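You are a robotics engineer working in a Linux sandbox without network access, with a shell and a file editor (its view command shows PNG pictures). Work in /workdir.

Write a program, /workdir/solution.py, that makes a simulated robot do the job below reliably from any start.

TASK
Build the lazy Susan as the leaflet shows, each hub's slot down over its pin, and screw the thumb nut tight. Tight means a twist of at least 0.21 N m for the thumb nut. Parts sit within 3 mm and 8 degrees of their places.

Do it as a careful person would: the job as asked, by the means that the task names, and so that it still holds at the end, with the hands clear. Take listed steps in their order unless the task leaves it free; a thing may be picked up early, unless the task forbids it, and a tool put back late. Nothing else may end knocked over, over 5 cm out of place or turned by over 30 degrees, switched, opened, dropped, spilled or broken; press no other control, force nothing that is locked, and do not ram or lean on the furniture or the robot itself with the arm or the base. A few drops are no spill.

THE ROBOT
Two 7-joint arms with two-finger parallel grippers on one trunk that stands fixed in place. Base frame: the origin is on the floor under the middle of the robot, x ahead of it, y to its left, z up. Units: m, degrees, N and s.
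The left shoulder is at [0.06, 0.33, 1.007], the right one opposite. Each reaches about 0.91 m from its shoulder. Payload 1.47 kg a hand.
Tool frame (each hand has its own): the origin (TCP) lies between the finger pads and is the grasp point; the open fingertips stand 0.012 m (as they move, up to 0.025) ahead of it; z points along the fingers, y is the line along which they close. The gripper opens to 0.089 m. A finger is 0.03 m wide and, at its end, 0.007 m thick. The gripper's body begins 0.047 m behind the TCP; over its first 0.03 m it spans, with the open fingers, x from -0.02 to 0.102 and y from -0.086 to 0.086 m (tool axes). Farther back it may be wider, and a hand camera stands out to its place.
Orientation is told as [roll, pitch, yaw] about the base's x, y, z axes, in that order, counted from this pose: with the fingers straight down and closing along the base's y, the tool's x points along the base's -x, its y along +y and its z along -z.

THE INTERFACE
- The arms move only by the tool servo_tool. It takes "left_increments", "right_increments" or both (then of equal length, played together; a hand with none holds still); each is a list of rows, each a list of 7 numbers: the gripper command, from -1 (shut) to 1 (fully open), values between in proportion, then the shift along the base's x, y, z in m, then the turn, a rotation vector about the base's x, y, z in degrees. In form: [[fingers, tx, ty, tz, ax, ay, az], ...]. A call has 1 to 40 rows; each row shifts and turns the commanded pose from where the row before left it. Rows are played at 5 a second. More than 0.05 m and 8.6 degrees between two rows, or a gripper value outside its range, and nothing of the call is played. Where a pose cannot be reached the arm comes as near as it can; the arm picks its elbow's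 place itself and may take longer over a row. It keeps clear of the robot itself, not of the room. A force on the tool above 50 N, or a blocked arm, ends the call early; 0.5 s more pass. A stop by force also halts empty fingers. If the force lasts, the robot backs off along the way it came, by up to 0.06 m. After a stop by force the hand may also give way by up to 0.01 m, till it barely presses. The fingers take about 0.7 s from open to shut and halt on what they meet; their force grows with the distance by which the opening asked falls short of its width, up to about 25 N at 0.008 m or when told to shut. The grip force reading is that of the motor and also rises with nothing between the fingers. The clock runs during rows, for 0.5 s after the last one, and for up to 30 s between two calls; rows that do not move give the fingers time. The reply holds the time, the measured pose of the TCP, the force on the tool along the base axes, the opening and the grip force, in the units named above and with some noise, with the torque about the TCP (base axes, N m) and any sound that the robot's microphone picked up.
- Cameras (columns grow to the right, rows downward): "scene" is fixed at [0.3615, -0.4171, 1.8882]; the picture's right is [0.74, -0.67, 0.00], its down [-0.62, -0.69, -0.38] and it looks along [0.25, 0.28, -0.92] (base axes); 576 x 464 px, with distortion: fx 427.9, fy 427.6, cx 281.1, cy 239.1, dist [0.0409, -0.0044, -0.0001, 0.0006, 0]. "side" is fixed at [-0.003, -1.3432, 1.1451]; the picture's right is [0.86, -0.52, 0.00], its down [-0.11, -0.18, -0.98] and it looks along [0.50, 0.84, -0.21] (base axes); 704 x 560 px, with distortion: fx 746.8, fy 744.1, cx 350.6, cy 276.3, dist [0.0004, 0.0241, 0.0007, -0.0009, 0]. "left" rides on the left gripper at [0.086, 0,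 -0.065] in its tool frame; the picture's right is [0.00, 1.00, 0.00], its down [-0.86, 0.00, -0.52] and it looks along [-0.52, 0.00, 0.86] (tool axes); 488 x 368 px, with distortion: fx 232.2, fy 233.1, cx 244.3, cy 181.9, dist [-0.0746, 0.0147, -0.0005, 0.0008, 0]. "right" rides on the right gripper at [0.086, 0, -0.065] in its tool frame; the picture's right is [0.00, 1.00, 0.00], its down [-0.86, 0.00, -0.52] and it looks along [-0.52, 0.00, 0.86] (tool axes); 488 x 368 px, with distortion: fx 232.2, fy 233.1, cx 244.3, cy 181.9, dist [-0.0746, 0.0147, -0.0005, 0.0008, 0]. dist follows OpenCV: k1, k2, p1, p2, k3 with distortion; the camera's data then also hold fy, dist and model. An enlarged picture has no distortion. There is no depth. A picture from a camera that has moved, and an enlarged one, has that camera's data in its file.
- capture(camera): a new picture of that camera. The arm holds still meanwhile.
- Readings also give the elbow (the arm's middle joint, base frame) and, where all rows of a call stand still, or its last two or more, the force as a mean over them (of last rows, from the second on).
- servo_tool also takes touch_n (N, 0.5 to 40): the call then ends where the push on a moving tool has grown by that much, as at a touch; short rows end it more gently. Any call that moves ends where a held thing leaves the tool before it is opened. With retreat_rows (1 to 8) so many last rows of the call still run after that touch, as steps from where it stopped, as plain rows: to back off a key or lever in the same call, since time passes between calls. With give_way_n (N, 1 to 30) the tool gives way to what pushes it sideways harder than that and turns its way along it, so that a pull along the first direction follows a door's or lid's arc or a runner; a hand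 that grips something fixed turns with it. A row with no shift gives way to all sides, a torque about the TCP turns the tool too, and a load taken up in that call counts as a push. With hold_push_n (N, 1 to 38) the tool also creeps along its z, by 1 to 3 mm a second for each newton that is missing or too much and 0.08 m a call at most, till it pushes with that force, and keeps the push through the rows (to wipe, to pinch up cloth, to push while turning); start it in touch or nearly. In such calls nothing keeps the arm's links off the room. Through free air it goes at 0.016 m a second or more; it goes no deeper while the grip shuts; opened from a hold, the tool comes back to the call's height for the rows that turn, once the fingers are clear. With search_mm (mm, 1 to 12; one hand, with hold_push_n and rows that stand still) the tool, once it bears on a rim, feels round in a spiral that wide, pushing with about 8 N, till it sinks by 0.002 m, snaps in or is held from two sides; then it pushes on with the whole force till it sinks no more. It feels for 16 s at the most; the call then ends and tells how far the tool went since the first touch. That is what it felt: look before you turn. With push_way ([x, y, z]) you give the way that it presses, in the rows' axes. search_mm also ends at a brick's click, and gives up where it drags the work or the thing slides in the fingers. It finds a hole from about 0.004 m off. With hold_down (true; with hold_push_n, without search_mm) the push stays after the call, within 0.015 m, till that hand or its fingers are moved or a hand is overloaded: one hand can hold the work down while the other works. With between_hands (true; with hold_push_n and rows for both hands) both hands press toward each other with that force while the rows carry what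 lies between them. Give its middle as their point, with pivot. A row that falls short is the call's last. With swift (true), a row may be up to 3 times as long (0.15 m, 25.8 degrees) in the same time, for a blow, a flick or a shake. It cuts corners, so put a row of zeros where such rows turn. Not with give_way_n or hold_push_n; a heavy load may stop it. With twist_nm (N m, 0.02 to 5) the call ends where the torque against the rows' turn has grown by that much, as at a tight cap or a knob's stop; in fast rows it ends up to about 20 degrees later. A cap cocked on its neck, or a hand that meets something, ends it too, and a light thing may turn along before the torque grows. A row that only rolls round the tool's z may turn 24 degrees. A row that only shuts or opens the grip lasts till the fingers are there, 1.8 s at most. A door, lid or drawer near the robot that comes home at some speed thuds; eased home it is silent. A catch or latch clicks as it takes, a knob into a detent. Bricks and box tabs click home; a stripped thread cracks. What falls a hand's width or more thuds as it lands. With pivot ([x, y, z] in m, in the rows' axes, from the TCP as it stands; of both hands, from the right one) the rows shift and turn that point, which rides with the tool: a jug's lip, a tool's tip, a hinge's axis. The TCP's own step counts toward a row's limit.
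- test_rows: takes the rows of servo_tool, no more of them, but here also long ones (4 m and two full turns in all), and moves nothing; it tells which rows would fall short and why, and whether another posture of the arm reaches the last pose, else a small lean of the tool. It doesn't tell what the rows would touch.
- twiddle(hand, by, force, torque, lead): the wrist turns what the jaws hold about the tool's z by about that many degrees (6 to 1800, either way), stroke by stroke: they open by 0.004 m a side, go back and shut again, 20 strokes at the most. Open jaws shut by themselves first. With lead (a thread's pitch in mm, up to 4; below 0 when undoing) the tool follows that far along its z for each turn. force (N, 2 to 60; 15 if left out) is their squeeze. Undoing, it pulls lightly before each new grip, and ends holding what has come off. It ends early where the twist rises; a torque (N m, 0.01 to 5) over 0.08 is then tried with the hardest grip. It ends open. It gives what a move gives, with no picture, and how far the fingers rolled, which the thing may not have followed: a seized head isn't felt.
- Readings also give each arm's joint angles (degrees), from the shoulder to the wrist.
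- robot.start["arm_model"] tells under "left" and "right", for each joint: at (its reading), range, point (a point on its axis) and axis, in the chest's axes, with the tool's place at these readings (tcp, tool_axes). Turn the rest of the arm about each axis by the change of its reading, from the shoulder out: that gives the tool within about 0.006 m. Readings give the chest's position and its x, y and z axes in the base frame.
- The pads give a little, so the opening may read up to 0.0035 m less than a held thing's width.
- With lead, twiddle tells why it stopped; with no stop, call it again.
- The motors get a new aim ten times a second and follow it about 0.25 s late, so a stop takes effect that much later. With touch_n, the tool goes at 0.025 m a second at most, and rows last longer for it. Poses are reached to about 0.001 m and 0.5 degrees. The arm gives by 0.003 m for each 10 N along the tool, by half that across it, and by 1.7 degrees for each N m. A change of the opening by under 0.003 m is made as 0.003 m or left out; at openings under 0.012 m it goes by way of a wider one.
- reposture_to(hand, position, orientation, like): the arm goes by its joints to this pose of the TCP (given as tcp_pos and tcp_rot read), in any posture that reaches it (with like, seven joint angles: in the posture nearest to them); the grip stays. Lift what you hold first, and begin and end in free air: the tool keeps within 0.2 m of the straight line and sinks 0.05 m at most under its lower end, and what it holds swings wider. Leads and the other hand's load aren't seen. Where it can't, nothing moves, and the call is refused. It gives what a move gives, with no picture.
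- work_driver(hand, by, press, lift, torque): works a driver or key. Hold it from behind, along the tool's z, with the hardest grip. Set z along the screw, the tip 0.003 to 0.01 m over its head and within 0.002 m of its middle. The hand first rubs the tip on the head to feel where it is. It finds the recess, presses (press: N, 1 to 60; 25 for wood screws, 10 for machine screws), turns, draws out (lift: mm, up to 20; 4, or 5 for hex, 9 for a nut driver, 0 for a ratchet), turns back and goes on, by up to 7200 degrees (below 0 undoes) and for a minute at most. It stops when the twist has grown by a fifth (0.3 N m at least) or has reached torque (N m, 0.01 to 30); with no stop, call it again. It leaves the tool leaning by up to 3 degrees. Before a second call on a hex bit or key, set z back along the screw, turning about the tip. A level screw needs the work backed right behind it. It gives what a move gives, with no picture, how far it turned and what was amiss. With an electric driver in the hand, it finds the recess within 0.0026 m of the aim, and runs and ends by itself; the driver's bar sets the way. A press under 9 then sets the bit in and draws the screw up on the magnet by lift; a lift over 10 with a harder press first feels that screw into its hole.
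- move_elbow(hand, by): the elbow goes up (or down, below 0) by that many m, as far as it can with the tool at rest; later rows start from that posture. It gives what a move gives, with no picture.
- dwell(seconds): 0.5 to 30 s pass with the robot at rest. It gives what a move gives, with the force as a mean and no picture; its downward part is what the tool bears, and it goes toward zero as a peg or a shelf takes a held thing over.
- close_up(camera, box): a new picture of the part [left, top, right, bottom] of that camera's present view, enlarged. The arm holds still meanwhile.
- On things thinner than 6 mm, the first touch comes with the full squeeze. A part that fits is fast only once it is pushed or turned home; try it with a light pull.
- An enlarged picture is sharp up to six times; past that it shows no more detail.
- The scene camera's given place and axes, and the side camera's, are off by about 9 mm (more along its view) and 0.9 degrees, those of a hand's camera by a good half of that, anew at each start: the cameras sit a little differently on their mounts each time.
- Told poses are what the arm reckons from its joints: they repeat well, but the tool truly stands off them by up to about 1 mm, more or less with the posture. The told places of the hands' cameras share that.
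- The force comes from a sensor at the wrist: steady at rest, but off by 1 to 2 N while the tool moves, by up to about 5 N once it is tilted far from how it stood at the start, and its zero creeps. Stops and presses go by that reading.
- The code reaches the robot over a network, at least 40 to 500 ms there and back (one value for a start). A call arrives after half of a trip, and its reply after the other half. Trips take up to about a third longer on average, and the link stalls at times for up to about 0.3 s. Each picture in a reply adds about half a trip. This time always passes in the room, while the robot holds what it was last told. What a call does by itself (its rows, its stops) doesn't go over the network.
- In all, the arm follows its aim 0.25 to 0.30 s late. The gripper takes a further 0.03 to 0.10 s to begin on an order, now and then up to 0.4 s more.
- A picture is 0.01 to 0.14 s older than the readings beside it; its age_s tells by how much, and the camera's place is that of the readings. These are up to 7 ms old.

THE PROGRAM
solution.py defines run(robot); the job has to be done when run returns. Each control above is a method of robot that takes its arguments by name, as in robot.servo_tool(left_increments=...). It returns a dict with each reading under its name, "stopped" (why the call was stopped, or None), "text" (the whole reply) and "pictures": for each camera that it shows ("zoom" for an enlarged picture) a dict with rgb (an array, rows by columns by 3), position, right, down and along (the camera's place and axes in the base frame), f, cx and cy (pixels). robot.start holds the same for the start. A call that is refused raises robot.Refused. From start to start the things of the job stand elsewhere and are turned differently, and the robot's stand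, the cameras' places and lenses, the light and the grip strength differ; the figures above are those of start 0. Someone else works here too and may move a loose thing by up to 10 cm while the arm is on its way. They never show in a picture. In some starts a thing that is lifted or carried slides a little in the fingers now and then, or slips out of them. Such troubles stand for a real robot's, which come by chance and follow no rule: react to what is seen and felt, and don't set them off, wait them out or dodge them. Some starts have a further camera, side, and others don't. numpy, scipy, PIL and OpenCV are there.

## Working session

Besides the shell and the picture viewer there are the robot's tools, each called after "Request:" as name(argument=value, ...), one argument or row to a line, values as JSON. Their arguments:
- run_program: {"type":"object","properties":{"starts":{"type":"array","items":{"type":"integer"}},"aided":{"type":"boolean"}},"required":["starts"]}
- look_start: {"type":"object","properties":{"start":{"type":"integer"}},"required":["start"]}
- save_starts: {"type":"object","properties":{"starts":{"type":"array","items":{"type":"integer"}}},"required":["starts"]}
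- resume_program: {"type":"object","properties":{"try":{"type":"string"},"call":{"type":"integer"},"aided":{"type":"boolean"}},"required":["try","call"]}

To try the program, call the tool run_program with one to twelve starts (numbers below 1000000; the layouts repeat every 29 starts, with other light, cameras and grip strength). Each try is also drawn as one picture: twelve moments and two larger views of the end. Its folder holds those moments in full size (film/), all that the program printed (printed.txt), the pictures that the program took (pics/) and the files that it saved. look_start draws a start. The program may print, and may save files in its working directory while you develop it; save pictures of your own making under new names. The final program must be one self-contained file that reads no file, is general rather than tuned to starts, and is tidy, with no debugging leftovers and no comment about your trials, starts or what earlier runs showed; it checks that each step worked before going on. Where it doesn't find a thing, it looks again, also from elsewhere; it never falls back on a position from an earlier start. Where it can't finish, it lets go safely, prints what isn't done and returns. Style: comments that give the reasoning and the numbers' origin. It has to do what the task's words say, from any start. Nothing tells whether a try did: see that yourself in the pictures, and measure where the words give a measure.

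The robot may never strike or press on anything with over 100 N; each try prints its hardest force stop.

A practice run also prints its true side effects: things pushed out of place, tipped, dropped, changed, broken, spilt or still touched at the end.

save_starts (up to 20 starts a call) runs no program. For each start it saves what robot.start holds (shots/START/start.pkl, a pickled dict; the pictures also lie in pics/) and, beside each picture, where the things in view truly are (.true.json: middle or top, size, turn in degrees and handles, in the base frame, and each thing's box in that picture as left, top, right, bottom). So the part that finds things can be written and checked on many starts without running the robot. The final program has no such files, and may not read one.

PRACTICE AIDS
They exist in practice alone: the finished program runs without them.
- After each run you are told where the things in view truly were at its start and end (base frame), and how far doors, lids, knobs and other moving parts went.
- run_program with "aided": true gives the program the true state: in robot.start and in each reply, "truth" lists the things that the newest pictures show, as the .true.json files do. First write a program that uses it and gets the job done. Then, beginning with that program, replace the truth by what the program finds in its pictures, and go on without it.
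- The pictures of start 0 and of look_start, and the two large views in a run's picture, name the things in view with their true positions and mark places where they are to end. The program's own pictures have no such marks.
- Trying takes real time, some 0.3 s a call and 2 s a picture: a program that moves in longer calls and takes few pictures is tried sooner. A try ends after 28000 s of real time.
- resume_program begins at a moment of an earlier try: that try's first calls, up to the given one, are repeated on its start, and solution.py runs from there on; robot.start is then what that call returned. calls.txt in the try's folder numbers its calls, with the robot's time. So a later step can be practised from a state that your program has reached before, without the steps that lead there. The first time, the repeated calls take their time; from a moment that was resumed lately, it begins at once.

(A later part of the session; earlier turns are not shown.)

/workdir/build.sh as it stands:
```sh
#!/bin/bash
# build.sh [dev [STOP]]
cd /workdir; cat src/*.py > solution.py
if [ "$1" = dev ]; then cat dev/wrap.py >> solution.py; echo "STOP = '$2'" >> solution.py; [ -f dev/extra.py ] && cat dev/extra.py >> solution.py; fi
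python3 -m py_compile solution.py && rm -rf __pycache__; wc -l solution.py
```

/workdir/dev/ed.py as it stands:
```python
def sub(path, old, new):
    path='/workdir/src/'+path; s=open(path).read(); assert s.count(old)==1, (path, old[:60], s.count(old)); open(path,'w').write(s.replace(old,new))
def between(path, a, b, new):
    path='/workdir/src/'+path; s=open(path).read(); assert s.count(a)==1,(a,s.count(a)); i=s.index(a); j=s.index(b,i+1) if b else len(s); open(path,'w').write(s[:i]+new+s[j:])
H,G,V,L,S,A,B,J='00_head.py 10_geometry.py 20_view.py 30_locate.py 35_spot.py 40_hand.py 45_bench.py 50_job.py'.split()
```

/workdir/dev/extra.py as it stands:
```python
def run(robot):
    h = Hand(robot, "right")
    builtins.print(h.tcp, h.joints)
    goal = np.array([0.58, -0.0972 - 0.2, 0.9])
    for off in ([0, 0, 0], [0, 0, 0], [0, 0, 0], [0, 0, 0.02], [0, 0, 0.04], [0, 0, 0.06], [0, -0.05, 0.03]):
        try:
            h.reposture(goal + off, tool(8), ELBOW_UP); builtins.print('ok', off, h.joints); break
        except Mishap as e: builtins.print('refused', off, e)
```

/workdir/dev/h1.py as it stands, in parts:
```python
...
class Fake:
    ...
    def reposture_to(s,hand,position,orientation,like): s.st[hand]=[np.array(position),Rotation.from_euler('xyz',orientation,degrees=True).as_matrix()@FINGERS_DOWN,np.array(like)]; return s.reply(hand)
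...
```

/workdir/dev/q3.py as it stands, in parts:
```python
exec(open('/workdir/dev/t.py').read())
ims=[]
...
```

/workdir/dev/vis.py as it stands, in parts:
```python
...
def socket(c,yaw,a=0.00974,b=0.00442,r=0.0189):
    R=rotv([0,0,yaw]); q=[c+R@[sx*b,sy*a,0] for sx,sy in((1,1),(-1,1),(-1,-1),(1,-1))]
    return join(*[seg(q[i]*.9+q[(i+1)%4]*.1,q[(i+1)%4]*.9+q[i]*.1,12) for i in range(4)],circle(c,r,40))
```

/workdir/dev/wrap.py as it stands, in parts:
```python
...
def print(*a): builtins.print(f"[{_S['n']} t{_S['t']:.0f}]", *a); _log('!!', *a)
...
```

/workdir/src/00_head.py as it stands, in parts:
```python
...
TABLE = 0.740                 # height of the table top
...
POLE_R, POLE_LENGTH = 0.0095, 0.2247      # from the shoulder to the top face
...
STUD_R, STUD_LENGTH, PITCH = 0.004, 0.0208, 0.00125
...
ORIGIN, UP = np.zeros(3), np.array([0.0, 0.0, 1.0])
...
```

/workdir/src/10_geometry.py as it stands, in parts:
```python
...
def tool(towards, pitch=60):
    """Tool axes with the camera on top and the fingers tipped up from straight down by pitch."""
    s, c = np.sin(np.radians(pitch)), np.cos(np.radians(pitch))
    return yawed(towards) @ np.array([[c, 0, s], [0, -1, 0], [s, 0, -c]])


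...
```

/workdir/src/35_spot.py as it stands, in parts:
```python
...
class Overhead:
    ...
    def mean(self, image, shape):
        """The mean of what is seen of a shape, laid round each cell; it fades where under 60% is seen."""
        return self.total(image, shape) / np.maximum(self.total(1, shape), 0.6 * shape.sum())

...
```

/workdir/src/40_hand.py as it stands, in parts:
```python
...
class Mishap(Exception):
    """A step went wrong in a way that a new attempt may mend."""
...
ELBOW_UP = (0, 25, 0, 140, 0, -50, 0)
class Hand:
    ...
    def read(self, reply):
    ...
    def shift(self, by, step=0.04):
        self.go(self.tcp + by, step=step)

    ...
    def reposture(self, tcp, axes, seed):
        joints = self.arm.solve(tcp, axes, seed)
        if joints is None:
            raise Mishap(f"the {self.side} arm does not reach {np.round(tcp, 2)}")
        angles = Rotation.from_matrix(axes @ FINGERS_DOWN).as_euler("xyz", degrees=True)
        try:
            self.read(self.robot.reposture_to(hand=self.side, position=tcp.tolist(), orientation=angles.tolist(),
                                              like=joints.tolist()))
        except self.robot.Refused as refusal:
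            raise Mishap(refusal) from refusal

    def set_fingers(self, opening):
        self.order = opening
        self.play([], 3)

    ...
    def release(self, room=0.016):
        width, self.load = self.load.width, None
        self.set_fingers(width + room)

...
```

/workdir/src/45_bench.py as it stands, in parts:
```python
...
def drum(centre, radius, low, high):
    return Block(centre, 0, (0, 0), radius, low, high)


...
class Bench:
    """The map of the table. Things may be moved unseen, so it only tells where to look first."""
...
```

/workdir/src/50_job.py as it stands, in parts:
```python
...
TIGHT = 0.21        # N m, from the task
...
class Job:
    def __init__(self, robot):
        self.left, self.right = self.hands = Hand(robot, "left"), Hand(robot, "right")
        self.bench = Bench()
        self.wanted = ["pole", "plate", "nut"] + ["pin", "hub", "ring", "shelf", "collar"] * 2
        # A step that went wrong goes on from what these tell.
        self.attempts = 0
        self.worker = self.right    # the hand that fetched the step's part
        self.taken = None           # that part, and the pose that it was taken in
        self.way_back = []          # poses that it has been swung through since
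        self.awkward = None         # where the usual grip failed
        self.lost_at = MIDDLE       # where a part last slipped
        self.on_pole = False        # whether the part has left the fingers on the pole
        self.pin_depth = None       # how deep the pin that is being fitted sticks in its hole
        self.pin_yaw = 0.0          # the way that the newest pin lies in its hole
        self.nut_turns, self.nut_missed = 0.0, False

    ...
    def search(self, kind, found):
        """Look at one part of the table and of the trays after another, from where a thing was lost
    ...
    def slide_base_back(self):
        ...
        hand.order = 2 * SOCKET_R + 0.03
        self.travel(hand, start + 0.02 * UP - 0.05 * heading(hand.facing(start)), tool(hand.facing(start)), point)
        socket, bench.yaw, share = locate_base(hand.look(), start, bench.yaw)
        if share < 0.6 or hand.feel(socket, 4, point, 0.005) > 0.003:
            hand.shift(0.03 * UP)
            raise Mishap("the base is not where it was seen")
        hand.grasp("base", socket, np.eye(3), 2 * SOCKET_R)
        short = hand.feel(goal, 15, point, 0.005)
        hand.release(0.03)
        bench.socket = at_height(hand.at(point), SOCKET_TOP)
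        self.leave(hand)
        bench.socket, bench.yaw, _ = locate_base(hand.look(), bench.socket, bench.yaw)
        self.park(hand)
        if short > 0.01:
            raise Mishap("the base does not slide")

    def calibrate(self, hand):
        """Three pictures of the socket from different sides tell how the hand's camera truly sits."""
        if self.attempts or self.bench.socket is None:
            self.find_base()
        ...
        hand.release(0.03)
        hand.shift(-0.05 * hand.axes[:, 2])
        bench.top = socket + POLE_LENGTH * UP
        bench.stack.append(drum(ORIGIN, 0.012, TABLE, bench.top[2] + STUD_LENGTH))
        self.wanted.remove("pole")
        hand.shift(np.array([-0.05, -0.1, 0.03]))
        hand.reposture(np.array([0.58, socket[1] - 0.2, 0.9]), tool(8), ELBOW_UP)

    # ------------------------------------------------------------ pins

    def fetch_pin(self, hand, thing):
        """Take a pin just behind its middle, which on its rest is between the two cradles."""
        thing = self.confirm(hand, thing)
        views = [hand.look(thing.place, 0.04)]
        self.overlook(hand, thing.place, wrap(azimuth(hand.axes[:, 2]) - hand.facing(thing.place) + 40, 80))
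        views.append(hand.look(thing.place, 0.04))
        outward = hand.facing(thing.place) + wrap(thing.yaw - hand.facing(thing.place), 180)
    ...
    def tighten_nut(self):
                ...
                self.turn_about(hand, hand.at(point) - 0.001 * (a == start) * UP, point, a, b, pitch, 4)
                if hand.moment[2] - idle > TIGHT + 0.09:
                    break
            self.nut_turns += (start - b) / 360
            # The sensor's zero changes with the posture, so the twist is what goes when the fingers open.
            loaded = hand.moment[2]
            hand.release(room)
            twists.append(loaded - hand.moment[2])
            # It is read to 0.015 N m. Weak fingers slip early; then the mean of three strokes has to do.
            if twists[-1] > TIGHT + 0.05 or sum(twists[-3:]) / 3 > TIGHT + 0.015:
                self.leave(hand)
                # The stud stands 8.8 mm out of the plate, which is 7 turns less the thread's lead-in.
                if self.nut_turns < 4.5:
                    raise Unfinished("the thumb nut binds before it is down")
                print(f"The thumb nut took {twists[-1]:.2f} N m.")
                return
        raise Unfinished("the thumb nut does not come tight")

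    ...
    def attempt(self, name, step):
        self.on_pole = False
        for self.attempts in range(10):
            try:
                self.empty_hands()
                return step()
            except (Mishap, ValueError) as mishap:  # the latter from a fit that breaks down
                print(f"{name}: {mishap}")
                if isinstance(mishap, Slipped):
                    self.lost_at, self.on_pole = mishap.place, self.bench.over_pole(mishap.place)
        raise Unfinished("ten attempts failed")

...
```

Request:
resume_program(
  try="068_start160",
  call=52,
)

```text
start 160: the program ran to its end; ended at 122 s after 2 calls; force stops 0; side effects: none; picture: runs/069_start160/film.png
truly, at the start (base frame, m): carousel base middle [0.765, -0.097, 0.761], turned -99.0 degrees; carousel pole middle [0.56, -0.106, 0.759], turned -3.0 degrees; shelf pin middle [0.637, 0.06, 0.757], turned -86.0 degrees; shelf hub middle [0.575, 0.131, 0.751], turned -62.0 degrees; bearing ring middle [0.57, 0.21, 0.744], turned -88.0 degrees; carousel shelf middle [0.761, 0.248, 0.755], turned -90.0 degrees; shelf collar middle [0.551, 0.27, 0.747], turned -94.0 degrees; shelf pin middle [0.652, -0.255, 0.757], turned -89.0 degrees; shelf hub middle [0.608, -0.339, 0.751], turned -83.0 degrees; bearing ring middle [0.665, -0.488, 0.744], turned -96.0 degrees; carousel shelf middle [0.855, -0.398, 0.755], turned -99.0 degrees; shelf collar middle [0.554, -0.415, 0.747], turned -70.0 degrees; pivot plate middle [0.581, 0.337, 0.746], turned -93.0 degrees; thumb nut middle [0.637, -0.427, 0.747], turned -79.0 degrees; pole rest middle [0.561, -0.105, 0.749], turned -93.0 degrees; pin rest middle [0.652, -0.255, 0.748], turned -89.0 degrees
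truly, at the end (base frame, m): carousel base middle [0.765, -0.097, 0.761], turned -99.0 degrees; carousel pole middle [0.765, -0.097, 0.892], turned 80.0 degrees; shelf pin middle [0.637, 0.06, 0.757], turned -86.0 degrees; shelf hub middle [0.575, 0.131, 0.751], turned -62.0 degrees; bearing ring middle [0.57, 0.21, 0.744], turned -88.0 degrees; carousel shelf middle [0.761, 0.248, 0.755], turned -90.0 degrees; shelf collar middle [0.551, 0.27, 0.747], turned -94.0 degrees; shelf pin middle [0.652, -0.255, 0.757], turned -89.0 degrees; shelf hub middle [0.608, -0.339, 0.751], turned -83.0 degrees; bearing ring middle [0.665, -0.488, 0.744], turned -96.0 degrees; carousel shelf middle [0.855, -0.398, 0.755], turned -99.0 degrees; shelf collar middle [0.554, -0.415, 0.747], turned -70.0 degrees; pivot plate middle [0.581, 0.337, 0.746], turned -93.0 degrees; thumb nut middle [0.637, -0.427, 0.747], turned -79.0 degrees; pin rest middle [0.637, 0.06, 0.748], turned -86.0 degrees; pin rest middle [0.652, -0.255, 0.748], turned -89.0 degrees
[ 0.6721 -0.2504  0.9252] [ -34.2   31.7   25.1  117.2  105.6   65.6 -152.4]
refused [0, 0, 0] it found no way there; nothing moved
ok [0, 0, 0] [ -5.2  14.7   4.5 153.7  -9.4 -48.4   0.7]
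```

```bash
cd /workdir/dev; rm extra.py; cat > /tmp/e.py <<'E'
import sys; sys.path.insert(0,'/workdir/dev')
from ed import *
between(A,"        try:\n            self.read(self.robot.reposture_to","    def set_fingers",'''        # The robot's search for a way may fail once and succeed when asked again; a refusal moves nothing.
        for _ in range(4):
            with suppress(self.robot.Refused):
                return self.read(self.robot.reposture_to(hand=self.side, position=tcp.tolist(),
                                                         orientation=angles.tolist(), like=joints.tolist()))
        raise Mishap(f"the {self.side} arm finds no way to its new posture")

''')
between(J,"        hand.release(0.03)\n        hand.shift(-0.05 * hand.axes[:, 2])\n","    # ------------------------------------------------------------ pins",'''        hand.release(0.03)
        bench.top = socket + POLE_LENGTH * UP
        bench.stack.append(drum(ORIGIN, 0.012, TABLE, bench.top[2] + STUD_LENGTH))
        self.wanted.remove("pole")
        # The pole stands, whatever follows. An arm that stays wound up is righted when it is next parked.
        with suppress(Mishap):
            hand.shift(-0.05 * hand.axes[:, 2])
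            hand.shift(np.array([-0.05, -0.1, 0.03]))
            hand.reposture(np.array([0.58, socket[1] - 0.2, 0.9]), tool(8), ELBOW_UP)

''')
E
python3 /tmp/e.py; cd ..; grep -n "def reposture" -A14 src/40_hand.py; for r in runs/068_start*; do echo -n "$(basename $r): "; grep -B1 "~ over" $r/log.txt | awk '/serv/{h=$4} /~ over/{printf "%s%s:%s ", h, substr($3,1,1), $4}'; echo; done; python3 - <<'E'
import glob,re,collections,numpy as np
S=collections.defaultdict(list)
for r in sorted(glob.glob('/workdir/runs/068_start*')):
    for l in open(r+'/log.txt'):
        m=re.match(r'\s*~ (\w+) .*?(hub|ring|shelf|collar|plate|nut)? -> .* (-?[\d.]+)\)\s*$',l)
        if m: S[m[1]+' '+(m[2] or '')].append((float(m[3]),r[-3:]))
for k,v in sorted(S.items()):
    v.sort(); print(k,len(v),'med',v[len(v)//2][0],'low',v[:4])
E
grep -h "locate_lying_pole" runs/06[058]_start*/log.txt | sed -E 's/.*\[([^]]*)\]\)$/\1/' | paste - - - | head -40
```

```text
169:    def reposture(self, tcp, axes, seed):
170-        joints = self.arm.solve(tcp, axes, seed)
171-        if joints is None:
172-            raise Mishap(f"the {self.side} arm does not reach {np.round(tcp, 2)}")
173-        angles = Rotation.from_matrix(axes @ FINGERS_DOWN).as_euler("xyz", degrees=True)
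174-        # The robot's search for a way may fail once and succeed when asked again; a refusal moves nothing.
175-        for _ in range(4):
176-            with suppress(self.robot.Refused):
177-                return self.read(self.robot.reposture_to(hand=self.side, position=tcp.tolist(),
178-                                                         orientation=angles.tolist(), like=joints.tolist()))
179-        raise Mishap(f"the {self.side} arm finds no way to its new posture")
180-
181-    def set_fingers(self, opening):
182-        self.order = opening
183-        self.play([], 3)
068_start154: lh:0.2 lr:0.2 ls:-0.2 lc:-0.1 rh:1.2 rr:1.2 rs:1.1 rc:0.8 lp:-0.1 
068_start155: lh:0.3 lr:0.3 ls:0.3 lc:0.3 rh:0.4 rr:0.5 rs:0.2 rc:0.1 lp:0.3 
068_start156: lh:0.3 rr:0.9 rs:0.8 lc:-0.1 rh:0.2 lr:-0.2 ls:-0.4 rc:0.2 lp:0.2 
068_start157: lh:-0.1 lr:-0.2 ls:-0.0 lc:-0.5 rh:0.6 rr:0.8 rs:0.9 rc:0.8 lp:-0.4 
068_start158: lh:0.5 lr:0.6 ls:0.3 rc:0.8 rh:0.6 rr:0.5 rs:0.5 lc:-0.1 lp:0.4 
068_start159: lh:0.5 rr:0.8 rs:0.6 lc:0.4 rh:0.1 lr:0.4 ls:0.4 rc:-0.1 lp:0.9 
068_start160: 
068_start161: lh:-0.1 rr:1.0 rs:0.8 rc:0.6 rh:0.3 lr:-0.7 ls:-0.7 lc:-0.7 lp:-0.3 
068_start162: lh:1.5 lr:1.7 rs:1.2 lc:1.2 rh:0.4 rr:0.4 ls:1.1 rc:0.4 lp:1.5 
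068_start163: lh:-0.1 lr:-0.5 ls:-0.3 rc:0.4 rh:0.1 rr:0.1 rs:-0.0 lc:-1.2 lp:-0.6 
068_start164: rh:0.5 lr:0.3 ls:0.2 lc:-0.0 lh:-0.5 rr:-0.2 rs:-0.3 rc:-0.1 lp:0.3 
068_start165: lh:0.1 lr:-0.0 ls:-0.1 lc:-0.4 rh:0.3 rr:0.3 rs:0.1 rc:0.1 lp:-0.2 
calibrate_on_base  24 med 0.926 low [(0.843, '161'), (0.887, '156'), (0.899, '160'), (0.899, '164')]
locate_base  74 med 0.943 low [(0.571, '156'), (0.736, '159'), (0.782, '159'), (0.804, '162')]
locate_held collar 23 med 0.98 low [(0.9, '157'), (0.902, '157'), (0.922, '163'), (0.94, '155')]
locate_held hub 22 med 0.896 low [(0.82, '162'), (0.824, '161'), (0.843, '156'), (0.843, '159')]
locate_held nut 11 med 0.882 low [(0.745, '156'), (0.804, '155'), (0.83, '163'), (0.865, '159')]
locate_held plate 11 med 0.87 low [(0.815, '163'), (0.821, '157'), (0.849, '159'), (0.852, '155')]
locate_held ring 22 med 1.0 low [(0.887, '156'), (0.944, '161'), (0.982, '164'), (1.0, '154')]
locate_held shelf 22 med 0.918 low [(0.745, '154'), (0.809, '159'), (0.809, '159'), (0.826, '154')]
locate_lying collar 44 med 0.9 low [(0.713, '163'), (0.738, '164'), (0.762, '157'), (0.769, '164')]
locate_lying hub 44 med 1.0 low [(0.812, '162'), (0.9, '164'), (0.988, '155'), (0.988, '155')]
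locate_lying nut 22 med 0.812 low [(0.75, '156'), (0.75, '163'), (0.762, '159'), (0.775, '165')]
locate_lying plate 24 med 1.0 low [(0.975, '154'), (0.975, '156'), (0.975, '159'), (0.988, '154')]
locate_lying ring 44 med 0.963 low [(0.68, '164'), (0.825, '163'), (0.825, '164'), (0.887, '155')]
locate_lying shelf 46 med 0.975 low [(0.838, '164'), (0.873, '159'), (0.9, '156'), (0.9, '163')]
locate_lying_pin  23 med 0.917 low [(0.774, '163'), (0.833, '157'), (0.846, '157'), (0.869, '161')]
locate_notch  22 med 0.424 low [(0.321, '159'), (0.369, '164'), (0.374, '163'), (0.393, '154')]
locate_pin_at_hole  48 med 0.893 low [(0.679, '157'), (0.714, '161'), (0.743, '159'), (0.774, '163')]
locate_pin_in_hole  46 med 0.909 low [(0.714, '159'), (0.727, '159'), (0.727, '164'), (0.75, '154')]
locate_pole_top  112 med 0.947 low [(0.813, '162'), (0.835, '155'), (0.835, '159'), (0.837, '157')]
locate_tang  18 med 0.844 low [(0.063, '165'), (0.078, '154'), (0.713, '156'), (0.793, '164')]
0.8565 0.4371 0.2667	0.9045 0.5361 0.5666	0.8359 0.612  0.2222
0.8796 0.5133 0.2682	0.8942 0.528  0.5021	0.8696 0.7135 0.2484
0.9046 0.3325 0.249 	0.8965 0.5568 0.5748	0.8303 0.6008 0.1089
0.9415 0.417  0.2894	0.9551 0.6601 0.5908	0.8546 0.6904 0.2327
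0.9406 0.4856 0.244 	0.9315 0.5278 0.5582	0.7988 0.6161 0.2145
0.8945 0.393  0.2629	0.8879 0.4905 0.5535	0.8889 0.5484 0.1809
0.8976 0.3728 0.3187	0.8841 0.6422 0.5347	0.8308 0.6479 0.2931
0.872  0.4407 0.1517	0.9033 0.5516 0.5758	0.8004 0.6529 0.1969
0.8759 0.528  0.1067	0.8966 0.5334 0.5136	0.8666 0.6574 0.2064
0.8948 0.3614 0.2434	0.9129 0.5817 0.6011	0.8513 0.5938 0.2207
0.8595 0.4586 0.0784	0.8871 0.5553 0.589 	0.7449 0.463  0.102 
0.8683 0.413  0.2299	0.9018 0.5215 0.5132	0.8391 0.6975 0.1137
0.8864 0.5093 0.1494	0.8352 0.4659 0.5433	0.7585 0.6328 0.1415
0.8899 0.324  0.2167	0.8816 0.4789 0.465 	0.7502 0.6352 0.1936
0.8986 0.3536 0.1473	0.9185 0.5449 0.5355	0.7951 0.6481 0.2343
0.8806 0.4861 0.2625	0.923  0.5175 0.6103	0.7708 0.613  0.1718
0.9035 0.3848 0.254 	0.9027 0.5866 0.5159	0.827  0.6878 0.2415
0.9013 0.3492 0.2402	0.8991 0.5474 0.6045	0.8319 0.688  0.2506
0.9301 0.4407 0.2209	0.9255 0.5177 0.5882	0.8715 0.5381 0.1601
0.9278 0.4544 0.2742	0.9021 0.4849 0.5597	0.8662 0.5744 0.2732
0.8499 0.4606 0.2971	0.8969 0.6022 0.5226	0.8277 0.495  0.1681
0.8879 0.4732 0.1053	0.9282 0.5504 0.5579	0.8801 0.6816 0.2995
0.897  0.3918 0.2496	0.9135 0.58   0.5145	0.8132 0.7004 0.2357
0.8886 0.5668 0.0662	0.9317 0.4937 0.6319	0.8615 0.5644 0.2573
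0.9106 0.3774 0.2688	0.913  0.5064 0.6254	0.8248 0.5735 0.2345
0.9003 0.3864 0.2878	0.9107 0.5866 0.5468	0.824  0.7102 0.2298
0.8757 0.3874 0.2854	0.9099 0.5624 0.6402	0.7876 0.6586 0.2328
0.9125 0.3625 0.2059	0.8945 0.5447 0.5467	0.8298 0.6772 0.2318
0.9294 0.3178 0.3077	0.9294 0.5546 0.5756	0.8378 0.6003 0.0942
0.877  0.3049 0.2579	0.8928 0.5688 0.6154	0.8411 0.5283 0.1169
0.9272 0.4978 0.127 	0.919  0.5419 0.5857	0.8906 0.6958 0.1785
0.9248 0.3538 0.2356	0.9195 0.5075 0.5661	0.8375 0.6733 0.1016
0.8678 0.4978 0.1341	0.9065 0.5572 0.6209	0.8497 0.7059 0.    
0.8981 0.4469 0.2725	0.8972 0.5238 0.5074	0.7618 0.5703 0.051 
0.8332 0.518  0.1545	0.819  0.3854 0.5718	0.7246 0.6754 0.1262
0.9091 0.3904 0.253 	0.9143 0.606  0.5644	0.8068 0.6608 0.2576
0.9168 0.3049 0.2792	0.9389 0.4252 0.5591	0.8209 0.5465 0.2268
```

```bash
cd /workdir; for s in 155 159 164 162; do echo == $s; grep -B14 "thumb nut took" runs/068_start$s/log.txt | sed -E 's/serv r //; s/\[[^]]*\] az/az/; s/\[ *-?[0-9]+ +[0-9]+ .*//; s/ t[0-9]+//' | awk '{printf "%s | ", $0} END{print ""}' | sed 's/, /,/g'; done
```

```text
== 155
586 17 az51 F [-0.8,0.0,0.5] M -0.06 o 0.0608  | 587 3 az51 F [-1.0,0.0,0.7] M -0.05 o 0.0312  | 588 7 az39 F [-0.4,-0.4,3.0] M -0.02 o 0.0312  | 589 7 az25 F [-0.6,-0.3,3.4] M 0.0 o 0.0308  | 590 7 az13 F [-0.4,0.2,3.2] M 0.01 o 0.0308  | 591 7 az-1 F [-0.7,-0.1,3.4] M 0.04 o 0.0308  | 592 7 az-13 F [-0.7,-0.6,1.4] M 0.09 o 0.0308  | 593 3 az-14 F [-0.1,0.3,0.4] M -0.01 o 0.0608  | 594 17 az51 F [-0.8,0.0,0.6] M -0.06 o 0.0608  | 595 3 az51 F [-0.7,-0.1,0.6] M -0.04 o 0.0312  | 596 7 az39 F [0.1,0.1,3.0] M 0.11 o 0.0308  | 597 7 az26 F [-0.3,-0.2,3.4] M 0.28 o 0.0308  | 598 3 az25 F [-0.4,0.0,0.5] M 0.01 o 0.0608  | 599 4 az25 F [-0.4,0.2,0.7] M -0.01 o 0.0608  | !! The thumb nut took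 0.27 N m. | 
== 159
540 3 az49 F [-2.5,-2.4,1.1] M -0.08 o 0.0316  | 541 7 az38 F [-2.3,-2.6,1.5] M 0.03 o 0.0316  | 542 7 az26 F [-1.5,-2.6,2.6] M 0.16 o 0.0316  | 543 7 az14 F [-2.0,-3.0,2.9] M 0.36 o 0.0316  | 544 3 az14 F [-2.7,-2.3,-1.2] M 0.2 o 0.0616  | 545 11 az49 F [-2.5,-1.7,-1.6] M -0.14 o 0.0616  | 546 3 az49 F [-2.1,-1.9,-1.2] M -0.1 o 0.0316  | 547 7 az38 F [-1.4,-2.8,1.4] M 0.22 o 0.0316  | 548 3 az38 F [-2.6,-2.1,-1.1] M -0.02 o 0.0616  | 549 6 az50 F [-2.3,-1.8,-1.6] M -0.11 o 0.0616  | 550 3 az50 F [-2.0,-2.2,-1.1] M -0.09 o 0.0308  | 551 7 az38 F [-1.2,-2.3,1.1] M 0.24 o 0.0311  | 552 3 az38 F [-2.8,-2.1,-1.2] M -0.03 o 0.0608  | 553 4 az38 F [-2.6,-2.4,-1.7] M 0.03 o 0.0608  | !! The thumb nut took 0.27 N m. | 
== 164
631 3 az43 F [0.7,1.2,1.0] M -0.03 o 0.0308  | 632 7 az32 F [1.6,1.5,3.0] M 0.22 o 0.0317  | 633 7 az19 F [1.1,1.3,3.3] M 0.02 o 0.0311  | 634 7 az8 F [1.6,1.5,1.0] M 0.2 o 0.0311  | 635 7 az-4 F [1.5,1.0,0.5] M 0.04 o 0.0317  | 636 3 az-5 F [0.4,1.2,0.7] M -0.16 o 0.0608  | 637 13 az43 F [0.9,1.0,0.5] M 0.03 o 0.0608  | 638 3 az43 F [1.1,1.0,0.9] M 0.01 o 0.0308  | 639 7 az32 F [1.9,1.7,3.6] M 0.21 o 0.0317  | 640 7 az19 F [1.2,1.2,1.4] M 0.06 o 0.0317  | 641 7 az8 F [1.5,1.7,0.3] M 0.18 o 0.0308  | 642 7 az-5 F [1.9,1.1,0.3] M 0.09 o 0.0317  | 643 3 az-5 F [0.6,1.2,0.4] M -0.17 o 0.0608  | 644 4 az-5 F [0.4,1.1,0.6] M -0.14 o 0.0608  | !! The thumb nut took 0.26 N m. | 
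== 162
561 3 az-10 F [0.5,-0.7,0.0] M 0.12 o 0.0607  | 562 14 az45 F [0.7,-0.7,0.0] M 0.17 o 0.0607  | 563 3 az45 F [0.2,-0.6,0.0] M 0.12 o 0.0312  | 564 7 az31 F [0.0,-0.7,3.0] M 0.2 o 0.0312  | 565 7 az18 F [0.5,-0.2,2.6] M 0.15 o 0.0312  | 566 7 az4 F [-0.1,-0.2,2.5] M 0.16 o 0.0312  | 567 7 az-10 F [0.3,-0.3,2.6] M 0.2 o 0.0312  | 568 3 az-10 F [0.7,-0.5,0.0] M 0.08 o 0.0612  | 569 15 az45 F [0.2,-0.6,-0.1] M 0.12 o 0.0612  | 570 3 az45 F [0.3,-0.6,-0.1] M 0.12 o 0.0316  | 571 7 az32 F [1.1,-0.6,2.5] M 0.29 o 0.0316  | 572 7 az18 F [0.8,-0.7,3.0] M 0.46 o 0.0307  | 573 3 az17 F [0.5,-0.8,-0.1] M 0.17 o 0.0619  | 574 4 az17 F [0.3,-0.3,0.1] M 0.08 o 0.0619  | !! The thumb nut took 0.29 N m. | 
```

```bash
cd /workdir; python3 - <<'E'
import glob,re,numpy as np
for r in sorted(glob.glob('runs/06[58]_start*')):
    L=[l for l in open(r+'/log.txt')]
    d=[]
    for i,l in enumerate(L):
        if '~ over' in l:
            a,b=[float(re.search(r' M (-?[\d.]+)',x)[1]) for x in L[i-3:i-1]]
            d.append(a-b)
    if d: print(r[-3:],round(float(np.sqrt(np.mean(np.square(d)))),3),end='; ')
E
```

```text
130 0.017; 131 0.027; 132 0.012; 133 0.026; 134 0.014; 135 0.013; 136 0.018; 137 0.024; 138 0.013; 139 0.012; 140 0.014; 141 0.018; 154 0.015; 155 0.019; 156 0.019; 157 0.025; 158 0.007; 159 0.021; 161 0.025; 162 0.014; 163 0.014; 164 0.021; 165 0.014; 
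```

```bash
cd /workdir/dev; cat > /tmp/e.py <<'E'
import sys; sys.path.insert(0,'/workdir/dev')
from ed import *
sub(J,"""            # It is read to 0.015 N m. Weak fingers slip early; then the mean of three strokes has to do.
            if twists[-1] > TIGHT + 0.05 or""","""            # It is read to 0.02 N m. Weak fingers slip early; then the mean of three strokes has to do.
            if twists[-1] > TIGHT + 0.06 or""")
sub(J,"""            except (Mishap, ValueError) as mishap:  # the latter from a fit that breaks down
""","""            except (Mishap, self.refused, ValueError) as mishap:    # the last from a fit that breaks down
""")
sub(J,"""        self.bench = Bench()
""","""        self.bench, self.refused = Bench(), robot.Refused
""")
E
python3 /tmp/e.py; cd ..; ./build.sh dev ""
```

```text
2177 solution.py
```

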